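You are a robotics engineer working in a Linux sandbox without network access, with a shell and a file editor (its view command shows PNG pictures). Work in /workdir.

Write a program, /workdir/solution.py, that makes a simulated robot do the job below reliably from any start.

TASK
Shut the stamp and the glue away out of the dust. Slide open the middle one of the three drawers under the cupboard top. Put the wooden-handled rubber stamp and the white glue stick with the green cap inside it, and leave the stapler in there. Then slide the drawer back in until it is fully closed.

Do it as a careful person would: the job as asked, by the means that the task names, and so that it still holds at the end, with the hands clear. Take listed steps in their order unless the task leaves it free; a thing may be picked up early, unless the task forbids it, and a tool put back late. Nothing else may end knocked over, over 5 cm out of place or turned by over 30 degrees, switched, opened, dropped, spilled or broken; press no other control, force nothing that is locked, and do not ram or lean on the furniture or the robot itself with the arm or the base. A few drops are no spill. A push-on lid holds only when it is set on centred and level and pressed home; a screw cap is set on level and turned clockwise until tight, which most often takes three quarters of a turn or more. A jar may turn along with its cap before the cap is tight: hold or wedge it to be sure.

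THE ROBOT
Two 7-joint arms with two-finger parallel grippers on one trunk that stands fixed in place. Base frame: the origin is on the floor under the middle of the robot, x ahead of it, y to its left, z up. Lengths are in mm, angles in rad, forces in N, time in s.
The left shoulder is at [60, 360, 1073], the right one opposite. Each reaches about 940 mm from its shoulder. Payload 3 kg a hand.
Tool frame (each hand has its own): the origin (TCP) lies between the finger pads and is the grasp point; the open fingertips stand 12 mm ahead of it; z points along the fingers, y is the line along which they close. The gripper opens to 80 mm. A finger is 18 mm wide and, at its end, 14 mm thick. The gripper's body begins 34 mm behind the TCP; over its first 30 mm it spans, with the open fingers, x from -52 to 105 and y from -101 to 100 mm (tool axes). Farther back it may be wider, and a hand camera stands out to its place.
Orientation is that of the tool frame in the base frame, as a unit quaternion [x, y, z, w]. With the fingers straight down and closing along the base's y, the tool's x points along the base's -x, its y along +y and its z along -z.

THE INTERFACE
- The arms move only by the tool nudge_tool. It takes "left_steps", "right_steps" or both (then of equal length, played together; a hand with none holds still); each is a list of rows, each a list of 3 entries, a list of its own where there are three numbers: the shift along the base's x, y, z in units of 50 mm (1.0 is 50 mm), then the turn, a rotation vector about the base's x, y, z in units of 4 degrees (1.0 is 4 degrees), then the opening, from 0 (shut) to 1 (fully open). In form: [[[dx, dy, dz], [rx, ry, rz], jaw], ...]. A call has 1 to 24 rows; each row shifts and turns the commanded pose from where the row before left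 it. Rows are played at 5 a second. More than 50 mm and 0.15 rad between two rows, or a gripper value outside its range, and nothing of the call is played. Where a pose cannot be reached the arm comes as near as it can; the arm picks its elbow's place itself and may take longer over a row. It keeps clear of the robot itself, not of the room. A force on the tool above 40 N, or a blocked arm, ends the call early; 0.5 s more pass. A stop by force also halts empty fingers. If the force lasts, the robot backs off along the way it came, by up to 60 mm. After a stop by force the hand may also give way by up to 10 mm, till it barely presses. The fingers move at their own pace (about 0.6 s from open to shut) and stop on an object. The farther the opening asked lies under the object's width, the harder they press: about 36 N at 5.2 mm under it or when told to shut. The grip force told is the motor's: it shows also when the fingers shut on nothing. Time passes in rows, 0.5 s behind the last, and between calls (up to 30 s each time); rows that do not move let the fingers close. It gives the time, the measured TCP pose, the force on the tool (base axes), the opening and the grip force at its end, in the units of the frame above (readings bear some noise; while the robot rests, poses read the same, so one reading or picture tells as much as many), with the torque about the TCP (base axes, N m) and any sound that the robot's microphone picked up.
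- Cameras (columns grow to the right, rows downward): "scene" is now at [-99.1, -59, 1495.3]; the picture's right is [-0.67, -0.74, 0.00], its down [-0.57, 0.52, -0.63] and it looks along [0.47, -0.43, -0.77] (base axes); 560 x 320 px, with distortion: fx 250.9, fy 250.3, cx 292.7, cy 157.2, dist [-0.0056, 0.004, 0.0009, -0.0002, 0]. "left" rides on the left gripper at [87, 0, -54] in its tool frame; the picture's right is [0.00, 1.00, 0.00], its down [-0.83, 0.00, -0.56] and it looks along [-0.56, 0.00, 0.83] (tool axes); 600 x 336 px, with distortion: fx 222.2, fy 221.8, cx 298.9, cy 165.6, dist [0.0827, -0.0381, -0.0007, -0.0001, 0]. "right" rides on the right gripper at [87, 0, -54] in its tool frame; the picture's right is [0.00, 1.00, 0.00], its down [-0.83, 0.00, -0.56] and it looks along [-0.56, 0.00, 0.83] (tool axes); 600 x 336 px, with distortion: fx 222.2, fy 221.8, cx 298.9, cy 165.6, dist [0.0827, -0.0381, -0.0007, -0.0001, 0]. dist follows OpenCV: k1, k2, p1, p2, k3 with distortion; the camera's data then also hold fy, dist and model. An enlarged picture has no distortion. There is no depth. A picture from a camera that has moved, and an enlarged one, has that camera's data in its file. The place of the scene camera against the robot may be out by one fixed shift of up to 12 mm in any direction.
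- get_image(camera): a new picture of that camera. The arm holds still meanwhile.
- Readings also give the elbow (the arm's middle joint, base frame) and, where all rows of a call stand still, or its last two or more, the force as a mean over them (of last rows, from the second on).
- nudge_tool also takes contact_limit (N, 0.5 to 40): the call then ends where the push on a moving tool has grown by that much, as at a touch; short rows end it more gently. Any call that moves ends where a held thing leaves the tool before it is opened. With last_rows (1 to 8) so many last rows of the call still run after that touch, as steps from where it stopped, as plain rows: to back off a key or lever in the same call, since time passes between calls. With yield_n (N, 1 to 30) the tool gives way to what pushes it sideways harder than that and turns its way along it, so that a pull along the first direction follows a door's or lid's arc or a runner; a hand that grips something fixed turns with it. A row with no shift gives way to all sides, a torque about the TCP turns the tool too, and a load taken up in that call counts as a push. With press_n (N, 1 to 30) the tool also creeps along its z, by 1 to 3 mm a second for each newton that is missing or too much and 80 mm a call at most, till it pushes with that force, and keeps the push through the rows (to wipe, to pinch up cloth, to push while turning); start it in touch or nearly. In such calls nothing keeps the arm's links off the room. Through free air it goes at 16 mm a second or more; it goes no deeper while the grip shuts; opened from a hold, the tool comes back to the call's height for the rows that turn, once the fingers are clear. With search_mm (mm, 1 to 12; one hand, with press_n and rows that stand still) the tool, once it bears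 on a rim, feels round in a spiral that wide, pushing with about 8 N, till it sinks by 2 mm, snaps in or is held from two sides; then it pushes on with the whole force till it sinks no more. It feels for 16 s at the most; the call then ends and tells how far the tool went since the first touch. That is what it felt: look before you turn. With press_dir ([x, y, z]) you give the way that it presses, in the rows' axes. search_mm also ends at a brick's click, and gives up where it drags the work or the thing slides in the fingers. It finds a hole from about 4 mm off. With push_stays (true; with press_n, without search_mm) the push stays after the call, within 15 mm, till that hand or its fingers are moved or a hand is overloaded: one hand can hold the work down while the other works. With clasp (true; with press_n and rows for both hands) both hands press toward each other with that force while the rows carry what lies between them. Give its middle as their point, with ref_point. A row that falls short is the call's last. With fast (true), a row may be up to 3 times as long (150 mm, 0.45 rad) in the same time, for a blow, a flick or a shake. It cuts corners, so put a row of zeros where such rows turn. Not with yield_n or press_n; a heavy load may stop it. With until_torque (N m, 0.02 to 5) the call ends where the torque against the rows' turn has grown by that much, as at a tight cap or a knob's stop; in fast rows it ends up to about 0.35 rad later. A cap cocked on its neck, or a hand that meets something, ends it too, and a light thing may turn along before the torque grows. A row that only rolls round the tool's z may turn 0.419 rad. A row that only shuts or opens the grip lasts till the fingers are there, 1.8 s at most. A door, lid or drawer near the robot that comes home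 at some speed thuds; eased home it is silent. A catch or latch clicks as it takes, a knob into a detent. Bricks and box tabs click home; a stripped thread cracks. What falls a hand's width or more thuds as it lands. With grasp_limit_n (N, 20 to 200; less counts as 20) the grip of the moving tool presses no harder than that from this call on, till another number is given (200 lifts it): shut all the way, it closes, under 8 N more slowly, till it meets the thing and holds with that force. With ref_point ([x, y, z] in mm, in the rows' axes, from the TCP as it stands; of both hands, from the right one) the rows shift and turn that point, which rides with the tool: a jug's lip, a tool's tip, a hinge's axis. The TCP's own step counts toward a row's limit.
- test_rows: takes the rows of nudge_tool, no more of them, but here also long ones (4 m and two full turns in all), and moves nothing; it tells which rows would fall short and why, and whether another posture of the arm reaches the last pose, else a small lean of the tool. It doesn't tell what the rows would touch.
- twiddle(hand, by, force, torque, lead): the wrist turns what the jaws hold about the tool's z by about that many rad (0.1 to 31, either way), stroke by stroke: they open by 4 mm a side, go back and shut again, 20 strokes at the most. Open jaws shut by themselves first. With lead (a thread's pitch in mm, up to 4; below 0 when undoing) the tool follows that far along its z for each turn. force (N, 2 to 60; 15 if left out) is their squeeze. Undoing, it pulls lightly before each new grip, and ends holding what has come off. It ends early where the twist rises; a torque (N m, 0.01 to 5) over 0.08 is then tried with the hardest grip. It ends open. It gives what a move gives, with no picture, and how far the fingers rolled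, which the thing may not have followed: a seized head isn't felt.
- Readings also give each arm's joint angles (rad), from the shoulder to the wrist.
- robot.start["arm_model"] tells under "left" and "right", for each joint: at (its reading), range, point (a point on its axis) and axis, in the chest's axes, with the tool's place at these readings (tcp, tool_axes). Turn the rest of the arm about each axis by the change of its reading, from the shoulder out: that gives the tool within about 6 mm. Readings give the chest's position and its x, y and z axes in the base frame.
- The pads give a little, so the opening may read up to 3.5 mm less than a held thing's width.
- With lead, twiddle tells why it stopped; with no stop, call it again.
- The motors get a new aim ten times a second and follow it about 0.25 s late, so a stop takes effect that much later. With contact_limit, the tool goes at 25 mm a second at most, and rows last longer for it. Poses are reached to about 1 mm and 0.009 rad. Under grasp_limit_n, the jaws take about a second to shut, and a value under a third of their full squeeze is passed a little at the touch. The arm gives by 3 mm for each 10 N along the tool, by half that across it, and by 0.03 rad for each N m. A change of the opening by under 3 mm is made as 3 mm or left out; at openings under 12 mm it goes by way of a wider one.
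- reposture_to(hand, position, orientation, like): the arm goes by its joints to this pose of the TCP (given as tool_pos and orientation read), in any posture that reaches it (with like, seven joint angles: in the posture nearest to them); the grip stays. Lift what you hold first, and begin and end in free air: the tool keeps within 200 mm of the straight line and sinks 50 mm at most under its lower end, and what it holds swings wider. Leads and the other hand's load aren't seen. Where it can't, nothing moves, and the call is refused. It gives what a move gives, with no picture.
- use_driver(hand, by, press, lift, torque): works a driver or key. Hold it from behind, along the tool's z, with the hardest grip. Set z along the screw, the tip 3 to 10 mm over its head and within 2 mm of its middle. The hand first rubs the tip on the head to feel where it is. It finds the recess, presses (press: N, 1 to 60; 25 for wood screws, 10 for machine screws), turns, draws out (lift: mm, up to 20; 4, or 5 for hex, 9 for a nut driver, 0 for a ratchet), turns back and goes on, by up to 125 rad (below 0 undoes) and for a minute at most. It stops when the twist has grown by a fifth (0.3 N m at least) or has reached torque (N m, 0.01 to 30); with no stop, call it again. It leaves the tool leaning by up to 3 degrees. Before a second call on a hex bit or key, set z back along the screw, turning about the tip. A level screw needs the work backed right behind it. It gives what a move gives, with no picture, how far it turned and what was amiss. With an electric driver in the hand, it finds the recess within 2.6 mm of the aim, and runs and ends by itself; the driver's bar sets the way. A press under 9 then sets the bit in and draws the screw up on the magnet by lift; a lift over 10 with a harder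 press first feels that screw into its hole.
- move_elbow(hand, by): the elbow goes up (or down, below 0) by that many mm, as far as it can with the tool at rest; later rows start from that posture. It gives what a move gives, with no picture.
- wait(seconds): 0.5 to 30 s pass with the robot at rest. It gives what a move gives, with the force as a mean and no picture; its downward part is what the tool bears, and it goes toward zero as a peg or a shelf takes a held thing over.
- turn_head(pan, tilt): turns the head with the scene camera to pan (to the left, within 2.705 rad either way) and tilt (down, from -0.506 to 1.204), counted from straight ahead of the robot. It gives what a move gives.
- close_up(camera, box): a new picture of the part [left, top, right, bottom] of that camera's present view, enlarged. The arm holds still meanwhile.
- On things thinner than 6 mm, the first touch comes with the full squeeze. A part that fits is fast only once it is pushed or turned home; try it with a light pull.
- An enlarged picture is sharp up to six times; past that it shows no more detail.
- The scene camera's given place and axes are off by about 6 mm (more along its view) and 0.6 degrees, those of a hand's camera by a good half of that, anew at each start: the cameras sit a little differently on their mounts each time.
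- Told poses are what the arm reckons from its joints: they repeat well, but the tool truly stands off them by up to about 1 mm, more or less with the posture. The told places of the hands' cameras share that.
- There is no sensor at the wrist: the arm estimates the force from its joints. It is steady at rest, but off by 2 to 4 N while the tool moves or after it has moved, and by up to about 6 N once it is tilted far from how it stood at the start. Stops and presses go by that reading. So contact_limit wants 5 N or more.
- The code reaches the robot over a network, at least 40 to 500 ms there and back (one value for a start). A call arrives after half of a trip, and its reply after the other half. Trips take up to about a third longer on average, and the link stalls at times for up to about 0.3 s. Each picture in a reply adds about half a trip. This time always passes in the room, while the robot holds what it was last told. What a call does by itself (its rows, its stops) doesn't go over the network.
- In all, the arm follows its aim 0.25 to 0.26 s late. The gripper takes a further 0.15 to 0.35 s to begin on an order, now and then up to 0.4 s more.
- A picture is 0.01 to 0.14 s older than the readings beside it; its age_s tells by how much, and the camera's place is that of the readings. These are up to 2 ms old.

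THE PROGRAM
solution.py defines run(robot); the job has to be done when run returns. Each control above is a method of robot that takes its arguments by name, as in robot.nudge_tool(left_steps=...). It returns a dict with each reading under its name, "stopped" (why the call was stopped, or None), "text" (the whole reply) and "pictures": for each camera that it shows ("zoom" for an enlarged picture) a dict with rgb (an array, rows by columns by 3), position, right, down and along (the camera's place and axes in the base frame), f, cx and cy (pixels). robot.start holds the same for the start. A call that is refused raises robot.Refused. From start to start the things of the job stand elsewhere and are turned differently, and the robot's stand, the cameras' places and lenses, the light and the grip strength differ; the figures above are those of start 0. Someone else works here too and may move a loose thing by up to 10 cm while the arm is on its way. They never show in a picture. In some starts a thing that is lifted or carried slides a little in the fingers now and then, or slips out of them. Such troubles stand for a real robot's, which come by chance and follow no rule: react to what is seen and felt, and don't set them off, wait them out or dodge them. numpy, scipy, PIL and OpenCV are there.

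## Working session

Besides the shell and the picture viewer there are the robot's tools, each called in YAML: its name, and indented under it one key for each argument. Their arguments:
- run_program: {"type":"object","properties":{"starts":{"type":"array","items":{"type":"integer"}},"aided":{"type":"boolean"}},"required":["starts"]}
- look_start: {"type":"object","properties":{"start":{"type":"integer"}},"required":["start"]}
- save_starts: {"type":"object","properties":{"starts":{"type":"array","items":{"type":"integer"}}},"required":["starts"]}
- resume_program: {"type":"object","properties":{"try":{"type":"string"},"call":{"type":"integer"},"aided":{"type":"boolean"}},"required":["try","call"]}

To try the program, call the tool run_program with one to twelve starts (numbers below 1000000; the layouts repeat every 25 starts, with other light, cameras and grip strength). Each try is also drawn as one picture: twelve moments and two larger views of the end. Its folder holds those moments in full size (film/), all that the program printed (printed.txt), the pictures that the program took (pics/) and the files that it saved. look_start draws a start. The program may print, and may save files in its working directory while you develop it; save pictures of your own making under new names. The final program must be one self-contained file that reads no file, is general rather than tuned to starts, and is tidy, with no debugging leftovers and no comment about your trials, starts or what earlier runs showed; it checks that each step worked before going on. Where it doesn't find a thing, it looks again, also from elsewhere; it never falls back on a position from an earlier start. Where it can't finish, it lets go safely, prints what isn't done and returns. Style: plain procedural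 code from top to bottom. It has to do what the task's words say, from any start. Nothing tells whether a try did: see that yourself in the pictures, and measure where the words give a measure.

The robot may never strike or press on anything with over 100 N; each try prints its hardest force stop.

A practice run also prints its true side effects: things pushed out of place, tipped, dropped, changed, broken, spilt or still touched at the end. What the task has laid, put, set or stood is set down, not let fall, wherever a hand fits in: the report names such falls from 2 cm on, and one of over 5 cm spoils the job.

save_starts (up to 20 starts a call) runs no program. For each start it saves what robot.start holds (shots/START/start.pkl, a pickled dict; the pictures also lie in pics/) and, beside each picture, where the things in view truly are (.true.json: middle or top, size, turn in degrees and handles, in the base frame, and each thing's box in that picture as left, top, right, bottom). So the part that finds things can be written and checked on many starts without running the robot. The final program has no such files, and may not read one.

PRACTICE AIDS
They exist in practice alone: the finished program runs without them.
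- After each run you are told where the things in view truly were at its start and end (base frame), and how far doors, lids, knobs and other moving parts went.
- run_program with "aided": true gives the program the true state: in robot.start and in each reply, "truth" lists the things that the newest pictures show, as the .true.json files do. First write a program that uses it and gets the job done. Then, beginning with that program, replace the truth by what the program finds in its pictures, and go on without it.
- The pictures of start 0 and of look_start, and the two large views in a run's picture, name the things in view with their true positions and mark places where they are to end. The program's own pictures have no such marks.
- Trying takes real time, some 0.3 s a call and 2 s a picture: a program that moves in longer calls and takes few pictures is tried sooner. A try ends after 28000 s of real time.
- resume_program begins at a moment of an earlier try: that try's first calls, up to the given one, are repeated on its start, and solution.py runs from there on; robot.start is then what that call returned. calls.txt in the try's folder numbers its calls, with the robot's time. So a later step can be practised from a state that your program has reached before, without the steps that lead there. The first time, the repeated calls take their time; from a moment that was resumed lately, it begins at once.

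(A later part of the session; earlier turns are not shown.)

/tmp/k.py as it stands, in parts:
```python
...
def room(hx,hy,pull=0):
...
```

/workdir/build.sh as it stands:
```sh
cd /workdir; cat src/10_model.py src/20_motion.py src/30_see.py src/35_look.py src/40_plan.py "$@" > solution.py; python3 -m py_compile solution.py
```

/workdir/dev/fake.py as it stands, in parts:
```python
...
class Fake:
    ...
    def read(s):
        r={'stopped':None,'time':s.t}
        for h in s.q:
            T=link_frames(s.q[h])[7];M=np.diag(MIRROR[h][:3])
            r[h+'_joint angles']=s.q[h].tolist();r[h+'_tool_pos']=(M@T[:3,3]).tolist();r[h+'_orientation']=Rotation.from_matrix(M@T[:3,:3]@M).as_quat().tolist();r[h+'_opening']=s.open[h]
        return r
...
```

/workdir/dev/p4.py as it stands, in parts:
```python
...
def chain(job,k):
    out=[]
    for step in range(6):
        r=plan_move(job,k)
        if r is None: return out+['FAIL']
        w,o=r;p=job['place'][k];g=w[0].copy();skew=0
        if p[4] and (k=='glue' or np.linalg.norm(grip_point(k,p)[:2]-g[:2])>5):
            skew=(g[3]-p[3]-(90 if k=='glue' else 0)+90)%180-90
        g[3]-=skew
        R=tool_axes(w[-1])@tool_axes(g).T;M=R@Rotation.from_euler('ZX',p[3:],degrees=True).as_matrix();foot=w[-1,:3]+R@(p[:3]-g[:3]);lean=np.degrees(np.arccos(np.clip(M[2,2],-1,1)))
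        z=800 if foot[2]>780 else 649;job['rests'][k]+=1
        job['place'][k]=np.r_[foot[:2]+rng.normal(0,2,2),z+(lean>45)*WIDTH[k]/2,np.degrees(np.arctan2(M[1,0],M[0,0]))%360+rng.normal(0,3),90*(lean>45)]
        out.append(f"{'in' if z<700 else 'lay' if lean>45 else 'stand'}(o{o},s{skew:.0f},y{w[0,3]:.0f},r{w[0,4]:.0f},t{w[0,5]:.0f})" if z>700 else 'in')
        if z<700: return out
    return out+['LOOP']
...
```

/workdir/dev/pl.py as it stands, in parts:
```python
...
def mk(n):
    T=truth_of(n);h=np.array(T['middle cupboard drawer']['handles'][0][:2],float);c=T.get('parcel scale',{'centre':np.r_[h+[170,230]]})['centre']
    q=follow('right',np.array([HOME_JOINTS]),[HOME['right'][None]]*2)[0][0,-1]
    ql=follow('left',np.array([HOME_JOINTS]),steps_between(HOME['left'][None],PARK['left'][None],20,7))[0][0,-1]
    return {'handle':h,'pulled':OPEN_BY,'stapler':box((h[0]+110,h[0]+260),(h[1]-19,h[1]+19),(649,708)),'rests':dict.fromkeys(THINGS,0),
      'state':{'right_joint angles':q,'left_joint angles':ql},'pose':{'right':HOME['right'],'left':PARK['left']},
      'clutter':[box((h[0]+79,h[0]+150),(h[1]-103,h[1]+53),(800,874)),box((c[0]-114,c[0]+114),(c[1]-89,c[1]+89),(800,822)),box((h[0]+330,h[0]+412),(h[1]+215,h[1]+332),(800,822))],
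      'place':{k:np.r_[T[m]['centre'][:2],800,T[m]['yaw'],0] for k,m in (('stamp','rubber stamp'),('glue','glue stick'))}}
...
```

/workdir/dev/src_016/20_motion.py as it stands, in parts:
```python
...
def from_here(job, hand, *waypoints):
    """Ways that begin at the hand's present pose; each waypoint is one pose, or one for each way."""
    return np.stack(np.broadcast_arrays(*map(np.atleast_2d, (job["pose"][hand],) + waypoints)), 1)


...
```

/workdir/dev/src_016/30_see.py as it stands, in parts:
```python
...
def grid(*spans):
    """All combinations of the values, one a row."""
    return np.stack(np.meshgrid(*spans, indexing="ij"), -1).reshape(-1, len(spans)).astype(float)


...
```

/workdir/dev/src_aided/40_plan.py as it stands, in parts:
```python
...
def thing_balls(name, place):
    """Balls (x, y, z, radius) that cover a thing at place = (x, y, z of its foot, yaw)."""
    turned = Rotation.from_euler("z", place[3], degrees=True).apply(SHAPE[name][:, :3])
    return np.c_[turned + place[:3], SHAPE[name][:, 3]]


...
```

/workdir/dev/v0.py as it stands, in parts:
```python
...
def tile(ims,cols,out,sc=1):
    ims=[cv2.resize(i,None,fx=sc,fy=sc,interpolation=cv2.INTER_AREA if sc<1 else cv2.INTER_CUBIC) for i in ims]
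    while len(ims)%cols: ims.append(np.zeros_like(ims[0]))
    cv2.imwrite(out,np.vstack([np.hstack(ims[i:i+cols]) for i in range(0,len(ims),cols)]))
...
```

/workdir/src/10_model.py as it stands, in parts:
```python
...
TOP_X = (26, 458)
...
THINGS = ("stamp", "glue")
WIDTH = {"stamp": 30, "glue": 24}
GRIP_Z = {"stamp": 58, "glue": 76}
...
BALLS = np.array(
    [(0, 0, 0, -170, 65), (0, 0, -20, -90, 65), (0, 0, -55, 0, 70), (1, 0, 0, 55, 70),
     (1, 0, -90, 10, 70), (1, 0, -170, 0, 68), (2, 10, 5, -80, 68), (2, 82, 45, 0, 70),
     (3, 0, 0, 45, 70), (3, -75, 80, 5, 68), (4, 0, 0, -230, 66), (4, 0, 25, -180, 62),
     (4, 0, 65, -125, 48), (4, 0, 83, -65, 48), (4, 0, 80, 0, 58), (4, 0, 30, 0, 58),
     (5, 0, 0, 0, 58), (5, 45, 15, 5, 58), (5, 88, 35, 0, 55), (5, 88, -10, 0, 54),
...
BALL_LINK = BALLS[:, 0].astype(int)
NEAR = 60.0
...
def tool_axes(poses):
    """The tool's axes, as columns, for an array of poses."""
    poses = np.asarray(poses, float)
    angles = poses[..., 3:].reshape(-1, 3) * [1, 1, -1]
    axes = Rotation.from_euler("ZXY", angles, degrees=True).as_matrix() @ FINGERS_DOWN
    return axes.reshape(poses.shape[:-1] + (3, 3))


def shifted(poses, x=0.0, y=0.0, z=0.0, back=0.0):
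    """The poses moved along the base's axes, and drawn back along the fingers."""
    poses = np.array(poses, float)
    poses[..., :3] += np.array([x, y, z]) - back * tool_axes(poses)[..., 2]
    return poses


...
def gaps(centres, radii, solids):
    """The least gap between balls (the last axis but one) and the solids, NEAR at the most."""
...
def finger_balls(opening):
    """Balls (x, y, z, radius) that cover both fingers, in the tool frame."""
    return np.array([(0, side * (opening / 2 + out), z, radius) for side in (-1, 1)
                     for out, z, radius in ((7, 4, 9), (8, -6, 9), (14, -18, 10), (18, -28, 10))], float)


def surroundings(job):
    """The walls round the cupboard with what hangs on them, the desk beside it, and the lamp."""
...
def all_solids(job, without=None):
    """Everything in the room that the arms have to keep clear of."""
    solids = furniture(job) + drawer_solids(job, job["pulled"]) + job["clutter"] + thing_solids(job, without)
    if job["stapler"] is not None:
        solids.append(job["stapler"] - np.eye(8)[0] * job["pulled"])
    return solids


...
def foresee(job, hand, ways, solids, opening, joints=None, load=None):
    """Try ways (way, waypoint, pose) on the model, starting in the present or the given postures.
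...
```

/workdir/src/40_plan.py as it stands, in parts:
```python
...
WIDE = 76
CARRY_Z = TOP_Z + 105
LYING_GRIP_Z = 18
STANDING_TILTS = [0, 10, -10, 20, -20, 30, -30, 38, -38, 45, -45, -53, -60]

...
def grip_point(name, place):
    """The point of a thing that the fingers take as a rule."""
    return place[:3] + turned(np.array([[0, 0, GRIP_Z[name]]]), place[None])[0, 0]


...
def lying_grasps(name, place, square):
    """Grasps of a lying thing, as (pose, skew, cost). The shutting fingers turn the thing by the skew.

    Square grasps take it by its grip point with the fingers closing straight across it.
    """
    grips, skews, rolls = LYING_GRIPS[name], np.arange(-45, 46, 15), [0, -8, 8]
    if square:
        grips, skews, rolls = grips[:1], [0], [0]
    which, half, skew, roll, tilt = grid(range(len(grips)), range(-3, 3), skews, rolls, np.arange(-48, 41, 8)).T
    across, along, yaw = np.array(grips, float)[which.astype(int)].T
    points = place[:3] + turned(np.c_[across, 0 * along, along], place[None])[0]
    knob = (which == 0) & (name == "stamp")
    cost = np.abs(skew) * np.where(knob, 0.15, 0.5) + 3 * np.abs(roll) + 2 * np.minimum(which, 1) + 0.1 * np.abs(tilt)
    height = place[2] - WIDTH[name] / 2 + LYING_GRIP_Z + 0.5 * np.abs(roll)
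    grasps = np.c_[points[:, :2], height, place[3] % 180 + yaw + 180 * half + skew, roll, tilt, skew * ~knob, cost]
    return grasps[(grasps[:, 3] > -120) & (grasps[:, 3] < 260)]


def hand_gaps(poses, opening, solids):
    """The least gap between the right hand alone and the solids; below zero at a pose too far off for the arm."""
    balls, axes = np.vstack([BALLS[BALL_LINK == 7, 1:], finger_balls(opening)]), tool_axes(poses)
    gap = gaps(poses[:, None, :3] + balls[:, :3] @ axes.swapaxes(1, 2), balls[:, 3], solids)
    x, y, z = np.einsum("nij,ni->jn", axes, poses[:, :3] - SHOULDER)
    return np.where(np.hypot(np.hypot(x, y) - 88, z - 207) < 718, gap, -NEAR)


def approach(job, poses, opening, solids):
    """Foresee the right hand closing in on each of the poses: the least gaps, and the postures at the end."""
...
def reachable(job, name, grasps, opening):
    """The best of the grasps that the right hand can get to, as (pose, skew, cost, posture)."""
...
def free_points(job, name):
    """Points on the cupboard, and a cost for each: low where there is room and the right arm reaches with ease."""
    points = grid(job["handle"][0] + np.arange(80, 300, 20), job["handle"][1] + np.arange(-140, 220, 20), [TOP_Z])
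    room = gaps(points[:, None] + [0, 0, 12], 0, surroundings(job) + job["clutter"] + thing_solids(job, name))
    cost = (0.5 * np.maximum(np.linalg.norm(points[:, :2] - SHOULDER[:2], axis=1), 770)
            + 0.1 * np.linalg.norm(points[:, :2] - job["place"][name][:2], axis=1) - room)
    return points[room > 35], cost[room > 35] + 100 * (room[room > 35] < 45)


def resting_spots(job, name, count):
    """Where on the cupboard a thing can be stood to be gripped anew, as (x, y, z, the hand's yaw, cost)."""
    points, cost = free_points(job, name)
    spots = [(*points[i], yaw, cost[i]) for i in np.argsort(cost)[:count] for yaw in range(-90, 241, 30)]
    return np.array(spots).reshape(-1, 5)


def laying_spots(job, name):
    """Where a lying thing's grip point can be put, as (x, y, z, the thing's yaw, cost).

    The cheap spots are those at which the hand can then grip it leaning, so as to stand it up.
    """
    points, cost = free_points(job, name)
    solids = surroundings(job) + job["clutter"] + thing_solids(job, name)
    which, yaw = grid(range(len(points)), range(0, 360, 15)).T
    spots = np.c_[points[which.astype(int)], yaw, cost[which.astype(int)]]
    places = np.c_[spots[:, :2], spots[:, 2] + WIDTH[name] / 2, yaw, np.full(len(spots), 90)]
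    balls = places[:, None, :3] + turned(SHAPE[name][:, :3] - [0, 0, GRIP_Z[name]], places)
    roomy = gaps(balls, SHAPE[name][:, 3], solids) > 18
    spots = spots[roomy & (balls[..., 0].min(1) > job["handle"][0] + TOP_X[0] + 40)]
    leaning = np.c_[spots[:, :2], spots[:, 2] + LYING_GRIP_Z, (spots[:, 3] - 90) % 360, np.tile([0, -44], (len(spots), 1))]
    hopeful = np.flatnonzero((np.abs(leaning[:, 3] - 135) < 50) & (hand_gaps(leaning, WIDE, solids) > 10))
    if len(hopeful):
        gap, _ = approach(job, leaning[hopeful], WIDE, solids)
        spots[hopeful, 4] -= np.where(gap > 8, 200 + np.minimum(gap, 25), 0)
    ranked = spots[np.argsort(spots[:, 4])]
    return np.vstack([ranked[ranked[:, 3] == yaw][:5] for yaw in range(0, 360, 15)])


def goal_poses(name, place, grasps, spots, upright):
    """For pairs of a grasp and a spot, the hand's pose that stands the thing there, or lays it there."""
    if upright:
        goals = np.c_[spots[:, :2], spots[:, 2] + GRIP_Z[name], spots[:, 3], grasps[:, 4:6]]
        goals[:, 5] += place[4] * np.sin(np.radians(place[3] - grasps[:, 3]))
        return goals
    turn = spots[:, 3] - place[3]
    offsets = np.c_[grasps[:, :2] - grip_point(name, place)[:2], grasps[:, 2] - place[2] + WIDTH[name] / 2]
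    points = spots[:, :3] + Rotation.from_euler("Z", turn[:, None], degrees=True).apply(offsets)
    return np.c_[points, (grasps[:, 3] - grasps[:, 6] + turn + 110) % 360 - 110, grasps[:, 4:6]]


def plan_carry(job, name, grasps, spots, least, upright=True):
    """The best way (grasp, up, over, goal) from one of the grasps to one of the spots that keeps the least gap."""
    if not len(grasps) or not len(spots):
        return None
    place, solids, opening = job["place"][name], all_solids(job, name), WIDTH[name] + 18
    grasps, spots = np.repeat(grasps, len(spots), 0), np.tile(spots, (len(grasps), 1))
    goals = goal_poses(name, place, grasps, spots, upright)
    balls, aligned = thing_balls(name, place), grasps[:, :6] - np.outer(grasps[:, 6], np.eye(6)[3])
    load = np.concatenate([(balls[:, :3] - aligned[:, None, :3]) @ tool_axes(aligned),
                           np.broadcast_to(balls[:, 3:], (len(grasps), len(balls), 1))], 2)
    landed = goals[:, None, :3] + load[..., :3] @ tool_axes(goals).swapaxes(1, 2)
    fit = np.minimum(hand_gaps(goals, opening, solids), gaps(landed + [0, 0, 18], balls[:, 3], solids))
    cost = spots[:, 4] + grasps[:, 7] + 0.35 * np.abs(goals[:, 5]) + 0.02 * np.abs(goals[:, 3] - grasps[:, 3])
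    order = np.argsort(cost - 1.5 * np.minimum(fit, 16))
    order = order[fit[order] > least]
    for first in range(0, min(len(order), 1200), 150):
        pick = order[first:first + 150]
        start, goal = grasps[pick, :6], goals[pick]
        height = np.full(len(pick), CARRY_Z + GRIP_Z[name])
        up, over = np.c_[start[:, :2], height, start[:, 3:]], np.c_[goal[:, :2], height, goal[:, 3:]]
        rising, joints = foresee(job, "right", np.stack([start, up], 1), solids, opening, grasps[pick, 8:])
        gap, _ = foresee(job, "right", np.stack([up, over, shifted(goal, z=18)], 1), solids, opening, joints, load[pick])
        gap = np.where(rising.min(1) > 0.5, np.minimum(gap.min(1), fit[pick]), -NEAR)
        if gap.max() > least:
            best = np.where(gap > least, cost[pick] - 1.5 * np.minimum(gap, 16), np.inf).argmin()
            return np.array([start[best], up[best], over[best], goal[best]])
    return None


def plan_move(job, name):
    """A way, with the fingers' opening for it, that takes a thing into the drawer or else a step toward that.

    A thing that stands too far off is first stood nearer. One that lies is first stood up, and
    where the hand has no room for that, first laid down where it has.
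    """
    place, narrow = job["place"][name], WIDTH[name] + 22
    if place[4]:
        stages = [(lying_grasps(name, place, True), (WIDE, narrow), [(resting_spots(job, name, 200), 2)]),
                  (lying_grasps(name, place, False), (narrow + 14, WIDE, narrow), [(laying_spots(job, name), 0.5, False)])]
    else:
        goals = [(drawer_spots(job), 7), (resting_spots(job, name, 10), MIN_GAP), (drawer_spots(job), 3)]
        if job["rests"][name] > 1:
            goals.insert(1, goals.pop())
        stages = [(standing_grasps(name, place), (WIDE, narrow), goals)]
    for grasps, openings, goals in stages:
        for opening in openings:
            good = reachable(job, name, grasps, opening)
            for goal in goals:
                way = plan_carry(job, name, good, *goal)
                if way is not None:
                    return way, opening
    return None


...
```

```bash
cd /workdir; python3 - <<'EOF'
s=open('src/40_plan.py').read()
s=s.replace('''    balls, axes = np.vstack([BALLS[BALL_LINK == 7, 1:], finger_balls(opening)]), tool_axes(poses)
''','''    balls, axes = np.vstack([BALLS[BALL_LINK == 7, 1:], WRIST_BALLS, finger_balls(opening)]), tool_axes(poses)
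''')
s=s.replace('''STANDING_TILTS''','''WRIST_BALLS = [(0, 0, -137, 50), (0, 0, -207, 54)]
SAFE_LEAN = {"stamp": 10, "glue": 4}
STANDING_TILTS''',1)
s=s.replace("np.arange(80, 300, 20), job[\"handle\"][1] + np.arange(-140, 220, 20)","np.arange(65, 310, 20), job[\"handle\"][1] + np.arange(-290, 220, 20)")
s=s.replace('''    return points[room > 35], cost[room > 35] + 100 * (room[room > 35] < 45)''','''    cost += np.maximum(job["handle"][0] + 105 - points[:, 0], 0) + 3 * np.maximum(45 - room, 0)
    return points[room > 30], cost[room > 30]''')
a=s.index("    spots = spots[roomy &");b=s.index("def goal_poses")
s=s[:a]+'''    spots = spots[roomy & (balls[..., 0].min(1) > job["handle"][0] + TOP_X[0] + 15)]
    toward_robot = np.flatnonzero(np.abs(spots[:, 3] - 240) < 50)
    for tilt, bonus in ((-48, 240), (-32, 160), (-20, 80)):
        poses = np.insert(spots[toward_robot, :4] + [0, 0, LYING_GRIP_Z, -90], [4, 4], [0, tilt], axis=1)
        good = hand_gaps(poses, WIDE, solids) > 8
        if good.any():
            good[good] = approach(job, poses[good], WIDE, solids)[0] > 8
        spots[toward_robot[good], 4] -= bonus
        toward_robot = toward_robot[~good]
    ranked = spots[np.argsort(spots[:, 4])]
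    return np.vstack([ranked[ranked[:, 3] == yaw][:60:3] for yaw in range(0, 360, 15)])


'''+s[b:]
s=s.replace('''        goals[:, 5] += place[4] * np.sin(np.radians(place[3] - grasps[:, 3]))
''','''        if place[4]:
            tilt = grasps[:, 5] + 90 * np.sin(np.radians(place[3] - grasps[:, 3]))
            goals[:, 5] = tilt + np.clip(np.clip(tilt, -54, 42) - tilt, -SAFE_LEAN[name], SAFE_LEAN[name])
''')
a=s.index("    grasps, spots = np.repeat(grasps");b=s.index("        rising, joints = foresee")
s=s[:a]+'''    grasps, spots = np.repeat(grasps, len(spots), 0), np.tile(spots, (len(grasps), 1))
    goals = goal_poses(name, place, grasps, spots, upright)
    cost = spots[:, 4] + grasps[:, 7] + 0.35 * np.abs(goals[:, 5]) + 0.02 * np.abs(goals[:, 3] - grasps[:, 3])
    height = CARRY_Z + (GRIP_Z[name] if upright else LYING_GRIP_Z)
    balls = thing_balls(name, place)
    for pick in batches(np.argsort(cost), 12000, 5):
        pass
    aligned = grasps[:, :6] - np.outer(grasps[:, 6], np.eye(6)[3])
    load = np.concatenate([(balls[:, :3] - aligned[:, None, :3]) @ tool_axes(aligned),
                           np.broadcast_to(balls[:, 3:], (len(grasps), len(balls), 1))], 2)
    landed = goals[:, None, :3] + load[..., :3] @ tool_axes(goals).swapaxes(1, 2)
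    fit = np.minimum(hand_gaps(goals, opening, solids), gaps(landed + [0, 0, 18], balls[:, 3], solids))
    order = np.argsort(cost - 1.5 * np.minimum(fit, 16))
    order = thinned(order[fit[order] > least], 1200)
    for first in range(0, len(order), 150):
        pick = order[first:first + 150]
        start, goal = grasps[pick, :6], goals[pick]
        up, over = start.copy(), goal.copy()
        up[:, 2] = over[:, 2] = height
'''+s[b:]
s=s.replace('''    for pick in batches(np.argsort(cost), 12000, 5):
        pass
''','')
s=s.replace('''    grasps, spots = np.repeat(grasps, len(spots), 0), np.tile(spots, (len(grasps), 1))
''','''    which, where = np.divmod(thinned(np.argsort(grasps[:, 7, None] + spots[:, 4], axis=None), 12000), len(spots))
    grasps, spots = grasps[which], spots[where]
''')
s=s.replace('''def plan_carry(''','''def thinned(order, count):
    """At most so many of a ranked list: all of the first ones, and ever fewer of the later ones."""
    if len(order) <= count:
        return order
    steps = np.arange(count)
    return order[steps + ((len(order) - count) * (steps / count) ** 3).astype(int)]


def plan_carry(''')
s=s.replace("resting_spots(job, name, 200)","resting_spots(job, name, 400)")
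open('src/40_plan.py','w').write(s)
EOF
export OMP_NUM_THREADS=1; time (timeout 570 python3 dev/p4.py 0 > /tmp/a 2>&1 & timeout 570 python3 dev/p4.py 1 >/tmp/b 2>&1; wait); cut -c1-150 /tmp/a; echo; cut -c1-150 /tmp/b
```

```text
3 stamp [270. -33.] 129 839 lay(o66,s15,y144,r0,t-16) lay(o66,s-30,y74,r0,t-40) stand(o76,s0,y107,r0,t-40) in 12s
3 glue [238.  26.] 155 812 lay(o60,s-15,y51,r0,t8) lay(o60,s-15,y91,r0,t-24) lay(o60,s0,y-84,r0,t16) lay(o60,s0,y-98,r0,t16) lay(o60,s0,y94,r0,t-16) l
7 glue [385.  68.] 135 947 FAIL 2s
10 glue [376.  16.] 336 904 lay(o60,s-30,y36,r-8,t32) lay(o60,s0,y120,r0,t-40) lay(o60,s0,y131,r0,t-40) lay(o60,s0,y129,r0,t-40) lay(o60,s0,y138,r0,t-
15 stamp [232. -13.] 113 856 FAIL 1s
17 stamp [307. 145.] 88 865 FAIL 2s
[ 5  0 13 21  1]

2 stamp [379. 158.] 192 938 FAIL 2s
2 glue [332.  83.] 15 874 lay(o76,s-45,y60,r-8,t32) lay(o60,s0,y151,r0,t-40) lay(o60,s0,y151,r0,t-40) lay(o60,s0,y137,r0,t-48) lay(o60,s0,y120,r0,t-48
3 stamp [287. -47.] 239 856 lay(o66,s0,y164,r0,t-32) lay(o66,s0,y116,r0,t-40) lay(o66,s0,y147,r0,t-40) lay(o66,s0,y147,r0,t-40) lay(o66,s0,y132,r0,t-4
3 glue [212.   9.] 76 784 lay(o60,s-0,y166,r0,t0) lay(o60,s-30,y166,r8,t-32) lay(o60,s15,y112,r0,t-40) lay(o60,s15,y168,r0,t-40) lay(o60,s0,y133,r0,t-
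8 stamp [216.  31.] 134 727 stand(o76,s0,y225,r0,t0) FAIL 9s
10 glue [330. -29.] 205 853 lay(o60,s15,y131,r0,t-40) lay(o60,s0,y153,r0,t-40) lay(o60,s0,y152,r0,t-32) lay(o60,s0,y145,r0,t-32) lay(o60,s0,y-31,r0,t3
11 stamp [329.  48.] 272 826 stand(o76,s0,y3,r0,t16) stand(o76,s0,y90,r0,t-60) stand(o76,s0,y90,r0,t-60) stand(o76,s0,y90,r0,t-60) stand(o76,s0,y75,r0
15 stamp [216. -48.] 80 837 FAIL 1s
17 stamp [336. 173.] 254 902 lay(o66,s0,y165,r0,t-32) lay(o66,s0,y133,r0,t-48) lay(o66,s0,y132,r0,t-48) lay(o66,s0,y135,r0,t-48) lay(o66,s0,y140,r0,t-
17 glue [ 193. -146.] 156 712 lay(o60,s30,y97,r0,t-16) lay(o60,s0,y132,r0,t-40) lay(o60,s0,y-25,r0,t32) lay(o60,s0,y-26,r0,t32) lay(o60,s0,y-29,r0,t32
[10  0 10 20]
real	9m17.347s
user	13m58.369s
sys	0m31.260s
```

```bash
cd /workdir; cat > dev/p7.py <<'EOF'
exec(open('/workdir/dev/pl.py').read())
for n in map(int,sys.argv[1:]):
    job=mk(n);job['place']={};h=job['handle'];solids=all_solids(job)
    Y=np.arange(200,-320,-20);A=np.arange(90,241,15);rows=['']*len(A)
    for z,tilt in ((858,-62),(858,-72),(858,-80),(876,-86)):
        g=grid([h[0]+57],h[1]+Y,[z],A,[0],[tilt]);ok=(hand_gaps(g,48,solids)>2)&(gaps(g[:,None,:3]*[1,1,0]+[0,0,812],0,surroundings(job)+job['clutter'])>20)
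        i=np.flatnonzero(ok);via=g[i].copy();via[:,:3]=[h[0]+60,h[1]+30,1000];via[:,5]=0
        gap=foresee(job,'right',from_here(job,'right',via,shifted(g[i],z=105),g[i]),solids,48)[0].min(1)
        c=np.zeros(len(g),int);c[i]=np.where(gap>2,3,np.where(gap>-59,2,1));c=c.reshape(len(Y),-1).T
        rows=[r+''.join('.kc#'[v] for v in cc)+'|' for r,cc in zip(rows,c)]
    print(n,h,job['clutter'][1][:2]-h,'cols y 200..-300; -62 -72 -80 -86')
    for x,r in list(zip(A,rows)): print(f'{x:3d}',r)
EOF
export OMP_NUM_THREADS=1; python3 dev/p7.py 3 15 0 > /tmp/a & python3 dev/p7.py 7 6 >/tmp/b; wait; cat /tmp/a /tmp/b
```

```text
3 [ 629. -295.] [161. 158.] cols y 200..-300; -62 -72 -80 -86
 90 ....................#ccccc|..........................|..........................|..........................|
105 .....................ccccc|......................cccc|......................cccc|......................cccc|
120 ......................cccc|.......................ccc|.......................ccc|.......................ccc|
135 .....................#cccc|......................#ccc|......................##cc|......................###c|
150 ........#............#kkkk|........#........######kkk|........#........######kkk|........#........#####kkkk|
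165 ........#........kkkkkkkkk|........#........kkkkkkkkk|........#........kkkkkkkkk|........#........kkkkkkkkk|
180 ........kkkkkkkkkkkkkkkkkk|........kkkkkkkkkkkkkkkkkk|........kkkkkkkkkkkkkkkkkk|........kkkkkkkkkkkkkkkkkk|
195 ..............kkkkkkkkkkk.|..............kkkkkkkkkkkk|..............kkkkkkkkkkkk|..............kkkkkkkkkkkk|
210 ...............kkkkkkkk...|...............kkkkkkkkk..|...............kkkkkkkkk..|...............kkkkkkkkk..|
225 ...............kkkkkk.....|...............kkkkkkk....|...............kkkkkkk....|...............kkkkkkk....|
240 ................kkk.......|................kkkkk.....|................kkkk......|................kkkk......|
15 [ 679. -245.] [161. 288.] cols y 200..-300; -62 -72 -80 -86
 90 .....##.............#ccccc|......k...................|..........................|..........................|
105 ..######.............ccccc|....####..............cccc|.....###..............cccc|....####..............cccc|
120 ..######..............cccc|..######...............ccc|..######...............ccc|..######...............ccc|
135 ..######.............#cccc|..######..............#ccc|..######..............##cc|..######..............###c|
150 ..#######............#kkkk|..#######........######kkk|..#######........#######kk|..#######........########c|
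165 ..#######........kkkkkkkkk|..#######........kkkkkkkkk|..#######........kkkkkkkkk|..#######........kkkkkkkkk|
180 ..kkkkkkkkkkkkkkkkkkkkkkkk|..kkkkkkkkkkkkkkkkkkkkkkkk|..kkkkkkkkkkkkkkkkkkkkkkkk|..kkkkkkkkkkkkkkkkkkkkkkkk|
195 ..kkkk........kkkkkkkkkkk.|..kkkk........kkkkkkkkkkkk|..kkkk........kkkkkkkkkkkk|..kkkk........kkkkkkkkkkkk|
210 ..k............kkkkkkkk...|..kkkk.........kkkkkkkkk..|..kkkk.........kkkkkkkkk..|..kkkk.........kkkkkkkkk..|
225 ...............kkkkkk.....|...............kkkkkkk....|...............kkkkkkk....|...............kkkkkkk....|
240 ................kkk.......|................kkkkk.....|................kkkk......|................kkkk......|
0 [ 529. -295.] [161. 176.] cols y 200..-300; -62 -72 -80 -86
 90 ....................#ccccc|..........................|..........................|..........................|
105 .......#.............ccccc|......................cccc|......................cccc|......................cccc|
120 .......#..............cccc|.......#...............ccc|.......#...............ccc|.......#...............ccc|
135 .......#.............#cccc|.......#..............#ccc|.......#..............##cc|.......#..............###c|
150 .......##............kkkkk|.......##........####kkkkk|.......##........####kkkkk|.......##........####kkkkk|
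165 .......##........kkkkkkkkk|.......##........kkkkkkkkk|.......##........kkkkkkkkk|.......##........kkkkkkkkk|
180 .......kkkkkkkkkkkkkkkkkkk|.......kkkkkkkkkkkkkkkkkkk|.......kkkkkkkkkkkkkkkkkkk|.......kkkkkkkkkkkkkkkkkkk|
195 ..............kkkkkkkkkkk.|..............kkkkkkkkkkkk|..............kkkkkkkkkkkk|..............kkkkkkkkkkkk|
210 ...............kkkkkkkk...|...............kkkkkkkkk..|...............kkkkkkkkk..|...............kkkkkkkkk..|
225 ...............kkkkkk.....|...............kkkkkkk....|...............kkkkkkk....|...............kkkkkkk....|
240 ................kkk.......|................kkkkk.....|................kkkk......|................kkkk......|
7 [ 579. -145.] [127. 225.] cols y 200..-300; -62 -72 -80 -86
 90 .....##.............#ccccc|..........................|..........................|..........................|
105 .....###.............ccccc|.......#..............cccc|......................cccc|......................cccc|
120 .....###..............cccc|.......#...............ccc|.......................ccc|.......#...............ccc|
135 .....###.............#cccc|.......#..............#ccc|.......#..............##cc|......##..............###c|
150 .....####............#cccc|......###........######ccc|......###........#######cc|.....####........########c|
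165 .....####........####kkkkk|.....####........#####kkkk|.....####........####kkkkk|.....####........####kkkkk|
180 .....#########kkkkkkkkkkkk|.....#########kkkkkkkkkkkk|.....#########kkkkkkkkkkkk|.....########kkkkkkkkkkkkk|
195 .....k........kkkkkkkkkkk.|.....k........kkkkkkkkkkkk|.....k........kkkkkkkkkkkk|.....k........kkkkkkkkkkkk|
210 ...............kkkkkkkk...|.....k.........kkkkkkkkk..|.....k.........kkkkkkkkk..|.....k.........kkkkkkkkk..|
225 ...............kkkkkk.....|...............kkkkkkk....|...............kkkkkkk....|...............kkkkkkk....|
240 ................kkk.......|................kkkkk.....|................kkkk......|................kkkk......|
6 [ 529. -145.] [161. 297.] cols y 200..-300; -62 -72 -80 -86
 90 ..#####.............#ccccc|....###...................|.....##...................|....k##...................|
105 .#######.............ccccc|....####..............cccc|.....###..............cccc|...#####..............cccc|
120 .#######..............cccc|.#######...............ccc|.#######...............ccc|.#######...............ccc|
135 .#######.............#cccc|.#######..............#ccc|.#######..............##cc|.#######..............###c|
150 .########............#cccc|.########........######ccc|.########........#######cc|.########........########c|
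165 .########........####kkkkk|.########........####kkkkk|.########........####kkkkk|.########........####kkkkk|
180 .#############kkkkkkkkkkkk|.#############kkkkkkkkkkkk|.#############kkkkkkkkkkkk|.#############kkkkkkkkkkkk|
195 .####k........kkkkkkkkkkk.|.##kkk........kkkkkkkkkkkk|.kkkkk........kkkkkkkkkkkk|.kkkkk........kkkkkkkkkkkk|
210 .kk............kkkkkkkk...|.kkkkk.........kkkkkkkkk..|.kkkkk.........kkkkkkkkk..|.kkkkk.........kkkkkkkkk..|
225 .k.............kkkkkk.....|.k.............kkkkkkk....|.k.............kkkkkkk....|.k.............kkkkkkk....|
240 .k..............kkk.......|................kkkkk.....|................kkkk......|................kkkk......|
```

```bash
cd /workdir; python3 - <<'EOF'
s=open('src/40_plan.py').read()
s=s.replace('''SAFE_LEAN = {"stamp": 10, "glue": 4}
''','')
s=s.replace('''        if place[4]:
            tilt = grasps[:, 5] + 90 * np.sin(np.radians(place[3] - grasps[:, 3]))
            goals[:, 5] = tilt + np.clip(np.clip(tilt, -54, 42) - tilt, -SAFE_LEAN[name], SAFE_LEAN[name])
''','''        goals[:, 5] += place[4] * np.sin(np.radians(place[3] - grasps[:, 3]))
''')
s=s.replace('''    return grasps[(grasps[:, 3] > -120) & (grasps[:, 3] < 260)]
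''','''    toward_top = tilt * np.sin(np.radians(place[3] - grasps[:, 3])) <= 0
    return grasps[(np.abs(grasps[:, 3] - 70) < 190) & (toward_top | (not square))]
''').replace("Square grasps take it by its grip point with the fingers closing straight across it.","Square grasps, from which it can be stood up, close straight across its grip point and lean to its top.")
s=s.replace("np.arange(65, 310, 20), job[\"handle\"][1] + np.arange(-290, 220, 20)","np.arange(58, 310, 20), job[\"handle\"][1] + np.arange(-180, 220, 20)")
s=s.replace('''    cost += np.maximum(job["handle"][0] + 105 - points[:, 0], 0) + 3 * np.maximum(45 - room, 0)
    return points[room > 30], cost[room > 30]''','''    cost += np.maximum(job["handle"][0] + 105 - points[:, 0], 0) + 3 * np.maximum(45 - room, 0)
    cost -= gaps(points[:, None] + [0, 0, 350], 0, surroundings(job))
    return points[room > 28], cost[room > 28]''')
a=s.index("    toward_robot = ");b=s.index("    ranked = spots")
s=s[:a]+'''    poses = np.insert(spots[:, :4], [4, 4], [0, 12], axis=1) + [0, 0, LYING_GRIP_Z, 0, 0, 0]
    poses[:, 3] = (spots[:, 3] + 200) % 360 - 110
    good = (np.abs(poses[:, 3] - 25) < 100) & (hand_gaps(poses, WIDE, solids) > 15)
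    if good.any():
        good[good] = approach(job, poses[good], WIDE, solids)[0] > 12
    spots[good, 4] -= 200
'''+s[b:]
s=s.replace("The cheap spots are those at which the hand can then grip it leaning, so as to stand it up.","The cheap spots are those at which the hand can then grip it square.")
s=s.replace("range(0, 360, 15)).T","range(0, 360, 20)).T").replace("[:60:3] for yaw in range(0, 360, 15)","[:30:2] for yaw in range(0, 360, 20)").replace("12000)","20000)")
open('src/40_plan.py','w').write(s)
EOF
sed -i 's/else .stand.}(o{o}/else "stand"+str((w[-1]-np.r_[job["handle"],0,0,0,0])[[0,1,3,5]].round().astype(int).tolist()) if 0 else "stand"}(o{o}/' dev/p4.py; python3 - <<'EOF'
s=open('/workdir/dev/p4.py').read()
a=s.index("        out.append(");b=s.index("        if z<700: return out")
s=s[:a]+'''        q=(w[-1]-np.r_[job["handle"],0,0,0,0]).round().astype(int)
        out.append('in' if z<700 else f"{'lay' if lean>45 else 'stand'}(s{skew:.0f},y{w[0,3]:.0f},t{w[0,5]:.0f}>{q[0]},{q[1]},y{q[3]})")
'''+s[b:]
open('/workdir/dev/p4.py','w').write(s)
EOF
export OMP_NUM_THREADS=1; time (timeout 570 python3 dev/p4.py 0 > /tmp/a 2>&1 & timeout 570 python3 dev/p4.py 1 >/tmp/b 2>&1; wait); cut -c1-190 /tmp/a; echo; cut -c1-190 /tmp/b
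```

```text
3 stamp [270. -33.] 129 839 lay(s15,y144,t-32>55,-233,y200) lay(s0,y109,t-16>58,-180,y110) lay(s0,y112,t-16>58,-180,y110) lay(s0,y110,t-16>58,-180,y110) lay(s0,y110,t-16>58,-180,y110) lay(s0
3 glue [238.  26.] 155 812 lay(s-15,y51,t8>210,-119,y-70) lay(s0,y-69,t8>218,-120,y-70) lay(s0,y-64,t0>218,-60,y150) lay(s15,y157,t-8>54,-169,y110) lay(s0,y114,t-8>54,-169,y110) lay(s0,y110,
7 stamp [273. -34.] 269 812 lay(s0,y180,t0>258,-80,y130) lay(s0,y131,t0>258,-100,y130) stand(s0,y131,t-32>78,100,y-30) in 12s
7 glue [385.  68.] 135 947 FAIL 0s
10 stamp [287. -38.] 359 809 lay(s0,y74,t8>258,-40,y-65) lay(s0,y-50,t0>258,-100,y-50) lay(s0,y-49,t0>258,-100,y-50) lay(s0,y-49,t0>258,-100,y-50) lay(s0,y130,t0>258,-100,y130) stand(s0,y-48
15 stamp [232. -13.] 113 856 FAIL 0s
17 stamp [307. 145.] 88 865 FAIL 0s
[ 6  0 13 20  1]

2 stamp [379. 158.] 192 938 FAIL 0s
3 stamp [287. -47.] 239 856 lay(s0,y149,t-16>58,-180,y110) lay(s0,y106,t-16>58,-180,y110) lay(s0,y107,t-16>58,-180,y110) lay(s0,y107,t-16>58,-180,y110) lay(s0,y107,t-16>58,-180,y110) lay(s0,
3 glue [212.   9.] 76 784 lay(s-0,y166,t0>232,-57,y-50) lay(s15,y146,t-24>73,-221,y110) lay(s0,y102,t-16>58,-180,y110) lay(s0,y113,t-8>54,-169,y110) lay(s0,y108,t-16>58,-180,y110) lay(s0,y-6
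15 stamp [216. -48.] 80 837 FAIL 0s
17 stamp [336. 173.] 254 902 lay(s0,y195,t-24>258,20,y160) lay(s0,y128,t0>258,-40,y130) lay(s0,y127,t0>258,-100,y130) stand(s0,y-50,t8>58,-140,y150) in 20s
[ 4  0 11 24  0  1]
real	4m6.516s
user	7m41.121s
sys	0m16.683s
```

```bash
cd /workdir; cat > dev/p8.py <<'EOF'
exec(open('/workdir/dev/pl.py').read())
for n in map(int,sys.argv[1:]):
  for k in THINGS:
    job=mk(n);h=job['handle'];job['place']={k:np.r_[h+[250,0],812,0,90]}
    S=laying_spots(job,k);m=np.median(S[:,4]);G=S[S[:,4]<S[:,4].max()-260];G=G[np.argsort(G[:,4])]
    print(n,k,len(S),len(G),'min',S[:,4].min().round(),'max',S[:,4].max().round())
    out=[]
    for s in G[::max(1,len(G)//8)][:9]:
        p=np.r_[0,0,800+WIDTH[k]/2,s[3],90];p[:2]=s[:2]-grip_point(k,p)[:2];job['place'][k]=p
        good=reachable(job,k,lying_grasps(k,p,True),76);w=plan_carry(job,k,good,resting_spots(job,k,400),2)
        out.append(f"{(s[:2]-h).astype(int).tolist()}y{s[3]:.0f}c{s[4]:.0f}:{len(good)}{'OK' if w is not None else '--'}")
    print('   ',*out,flush=True)
EOF
export OMP_NUM_THREADS=1; python3 dev/p8.py 3 10 > /tmp/a & python3 dev/p8.py 7 17 >/tmp/b; wait; cat /tmp/a /tmp/b
```

```text
3 stamp 270 0 min 176.0 max 327.0
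   
3 glue 270 0 min 176.0 max 334.0
   
10 stamp 270 0 min 74.0 max 297.0
   
10 glue 270 0 min 74.0 max 300.0
   
7 stamp 270 0 min 82.0 max 296.0
   
7 glue 270 0 min 82.0 max 304.0
   
17 stamp 270 0 min 74.0 max 297.0
   
17 glue 270 0 min 74.0 max 302.0
   
```

```bash
cd /workdir; sed -i 's/G=S\[S\[:,4\]<S\[:,4\].max()-260\]/G=S[S[:,4]<235]/' dev/p8.py; export OMP_NUM_THREADS=1; python3 dev/p8.py 3 10 > /tmp/a & python3 dev/p8.py 7 17 >/tmp/b; wait; cat /tmp/a /tmp/b
```

```text
3 stamp 270 1 min 176.0 max 327.0
    [58, -180]y200c176:6--
3 glue 270 1 min 176.0 max 334.0
    [58, -180]y200c176:6--
10 stamp 270 43 min 74.0 max 297.0
    [258, 0]y220c74:7-- [258, -100]y220c79:9OK [278, -20]y220c85:9OK [278, 0]y220c85:7OK [278, -80]y220c87:9OK [298, -20]y320c96:2-- [298, -60]y280c97:6-- [298, 0]y300c97:6-- [298, 40]y260c102:4--
10 glue 270 43 min 74.0 max 300.0
    [258, 0]y220c74:7OK [258, 40]y220c83:7OK [278, -20]y240c85:6OK [278, 0]y200c85:6OK [278, -80]y240c87:6OK [298, -20]y320c96:2OK [298, -40]y300c96:3OK [298, 0]y300c97:6OK [298, 20]y320c99:3OK
7 stamp 270 20 min 82.0 max 296.0
    [258, -60]y220c82:8OK [258, -20]y320c83:2OK [258, 20]y320c88:3OK [278, -60]y240c93:6OK [278, -40]y240c93:6OK [278, -20]y240c94:4OK [278, -20]y340c94:1OK [258, 60]y240c98:5OK [278, 20]y300c99:4OK
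7 glue 270 20 min 82.0 max 304.0
    [258, -60]y220c82:8OK [258, -20]y320c83:2OK [258, 20]y320c88:3OK [278, -60]y240c93:6OK [278, -40]y240c93:6OK [278, -20]y300c94:5OK [278, -20]y340c94:1OK [258, 60]y240c98:5OK [298, -40]y280c104:4OK
17 stamp 270 41 min 74.0 max 297.0
    [258, 0]y220c74:7-- [258, -100]y220c79:9OK [278, -20]y300c85:2OK [278, 0]y240c85:6-- [278, -80]y200c87:9OK [298, -20]y280c96:6-- [298, -60]y260c97:5-- [298, -80]y280c98:5-- [58, -180]y200c176:5--
17 glue 270 42 min 74.0 max 302.0
    [258, 0]y220c74:7OK [278, -20]y220c85:8OK [278, -20]y240c85:6OK [278, 0]y200c85:6OK [278, -80]y200c87:9OK [298, -20]y280c96:6OK [298, -60]y260c97:5OK [298, 0]y300c97:6OK [278, 40]y240c102:6OK
```

```bash
cd /workdir; python3 - <<'EOF'
s=open('src/40_plan.py').read()
a=s.index("        up, over = start.copy()");b=s.index("def plan_move")
s=s[:a]+'''        up, over, before, after = start.copy(), goal.copy(), start.copy(), goal.copy()
        up[:, 2] = over[:, 2] = height
        before[:, :3] = after[:, :3] = np.r_[job["handle"] + TURNING_POINT, height]
        rising, joints = foresee(job, "right", np.stack([start, up], 1), solids, opening, grasps[pick, 8:])
        for middle in ([up, over], [up, before, after, over]):
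            ways = np.stack(middle + [shifted(goal, z=18)], 1)
            gap, _ = foresee(job, "right", ways, solids, opening, joints, load[pick])
            gap = np.where(rising.min(1) > 0.5, np.minimum(gap.min(1), fit[pick]), -NEAR)
            if gap.max() > least:
                best = np.where(gap > least, cost[pick] - 1.5 * np.minimum(gap, 16), np.inf).argmin()
                return np.vstack([start[best], ways[best, :-1], goal[best]])
    return None


'''+s[b:]
s=s.replace("LYING_GRIP_Z = 18\n","TURNING_POINT = (90, 30)\nLYING_GRIP_Z = 18\n")
s=s.replace('''"""The best way (grasp, up, over, goal) from one of the grasps to one of the spots that keeps the least gap."""''','''"""The best way from one of the grasps to one of the spots that keeps the least gap all along, or None.

    It goes up, across and down; if need be by way of a point in the open where the hand turns.
    """''')
open('src/40_plan.py','w').write(s)
EOF
export OMP_NUM_THREADS=1; time (timeout 570 python3 dev/p4.py 0 3 7 10 17 18 > /tmp/a 2>&1 & timeout 570 python3 dev/p4.py 1 3 7 10 17 18 >/tmp/b 2>&1; wait); cut -c1-190 /tmp/a; echo; cut -c1-190 /tmp/b
```

```text
3 stamp [270. -33.] 129 839 lay(s15,y144,t-32>55,-233,y200) stand(s0,y109,t-24>58,-160,y30) in 4s
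3 glue [238.  26.] 155 812 lay(s-15,y51,t8>210,-119,y-70) lay(s0,y-69,t8>218,-120,y-70) lay(s0,y-64,t0>218,-60,y150) lay(s15,y157,t-8>54,-169,y110) stand(s0,y-66,t16>278,-20,y120) in 10s
7 stamp [273. -34.] 269 812 lay(s0,y180,t0>258,-80,y130) stand(s0,y-49,t16>298,100,y180) in 7s
7 glue [385.  68.] 135 947 FAIL 0s
10 stamp [287. -38.] 359 809 lay(s0,y74,t8>258,-40,y-65) stand(s0,y-50,t32>278,-80,y120) in 6s
10 glue [376.  16.] 336 904 lay(s-30,y36,t32>250,-51,y-50) stand(s0,y-50,t16>278,-120,y120) in 4s
17 stamp [307. 145.] 88 865 FAIL 0s
17 glue [ 166. -128.] 178 685 lay(s0,y89,t-16>286,-114,y130) stand(s0,y-45,t8>298,0,y120) in 5s
18 stamp [259.  12.] 81 798 lay(s30,y-68,t0>273,-71,y40) stand(s0,y-52,t24>278,-80,y120) in 5s
18 glue [207. -82.] 121 730 stand(s0,y31,t-8>58,120,y-30) in 3s
[2 0 1 6 0 0 1]

3 stamp [287. -47.] 239 856 stand(s0,y149,t-32>58,-160,y30) in 2s
3 glue [212.   9.] 76 784 lay(s-0,y166,t0>232,-57,y-50) lay(s15,y146,t-24>73,-221,y110) stand(s0,y-78,t24>218,-140,y120) in 6s
7 stamp [243.  17.] 208 796 lay(s0,y148,t0>258,-60,y160) stand(s0,y-50,t24>278,-120,y120) in 5s
7 glue [272.  90.] 277 848 stand(s0,y188,t-32>218,-140,y-90) in 2s
10 stamp [283.  18.] 24 812 lay(s-15,y189,t-8>273,51,y140) stand(s0,y46,t16>298,0,y120) in 5s
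10 glue [330. -29.] 205 853 lay(s30,y146,t-24>258,-80,y130) stand(s0,y-47,t16>278,-120,y120) in 5s
17 stamp [336. 173.] 254 902 stand(s0,y165,t-32>58,-160,y30) in 1s
17 glue [ 193. -146.] 156 712 lay(s15,y82,t-24>300,-131,y130) stand(s0,y-53,t24>238,-140,y120) in 6s
18 stamp [244.  92.] 256 804 lay(s45,y122,t0>273,-51,y40) stand(s0,y-53,t32>278,-60,y120) in 5s
18 glue [175. -86.] 22 698 lay(s0,y113,t-8>250,-71,y-50) stand(s0,y-50,t24>238,-140,y120) in 5s
[0 0 3 6 1]
real	0m46.548s
user	1m24.764s
sys	0m2.937s
```

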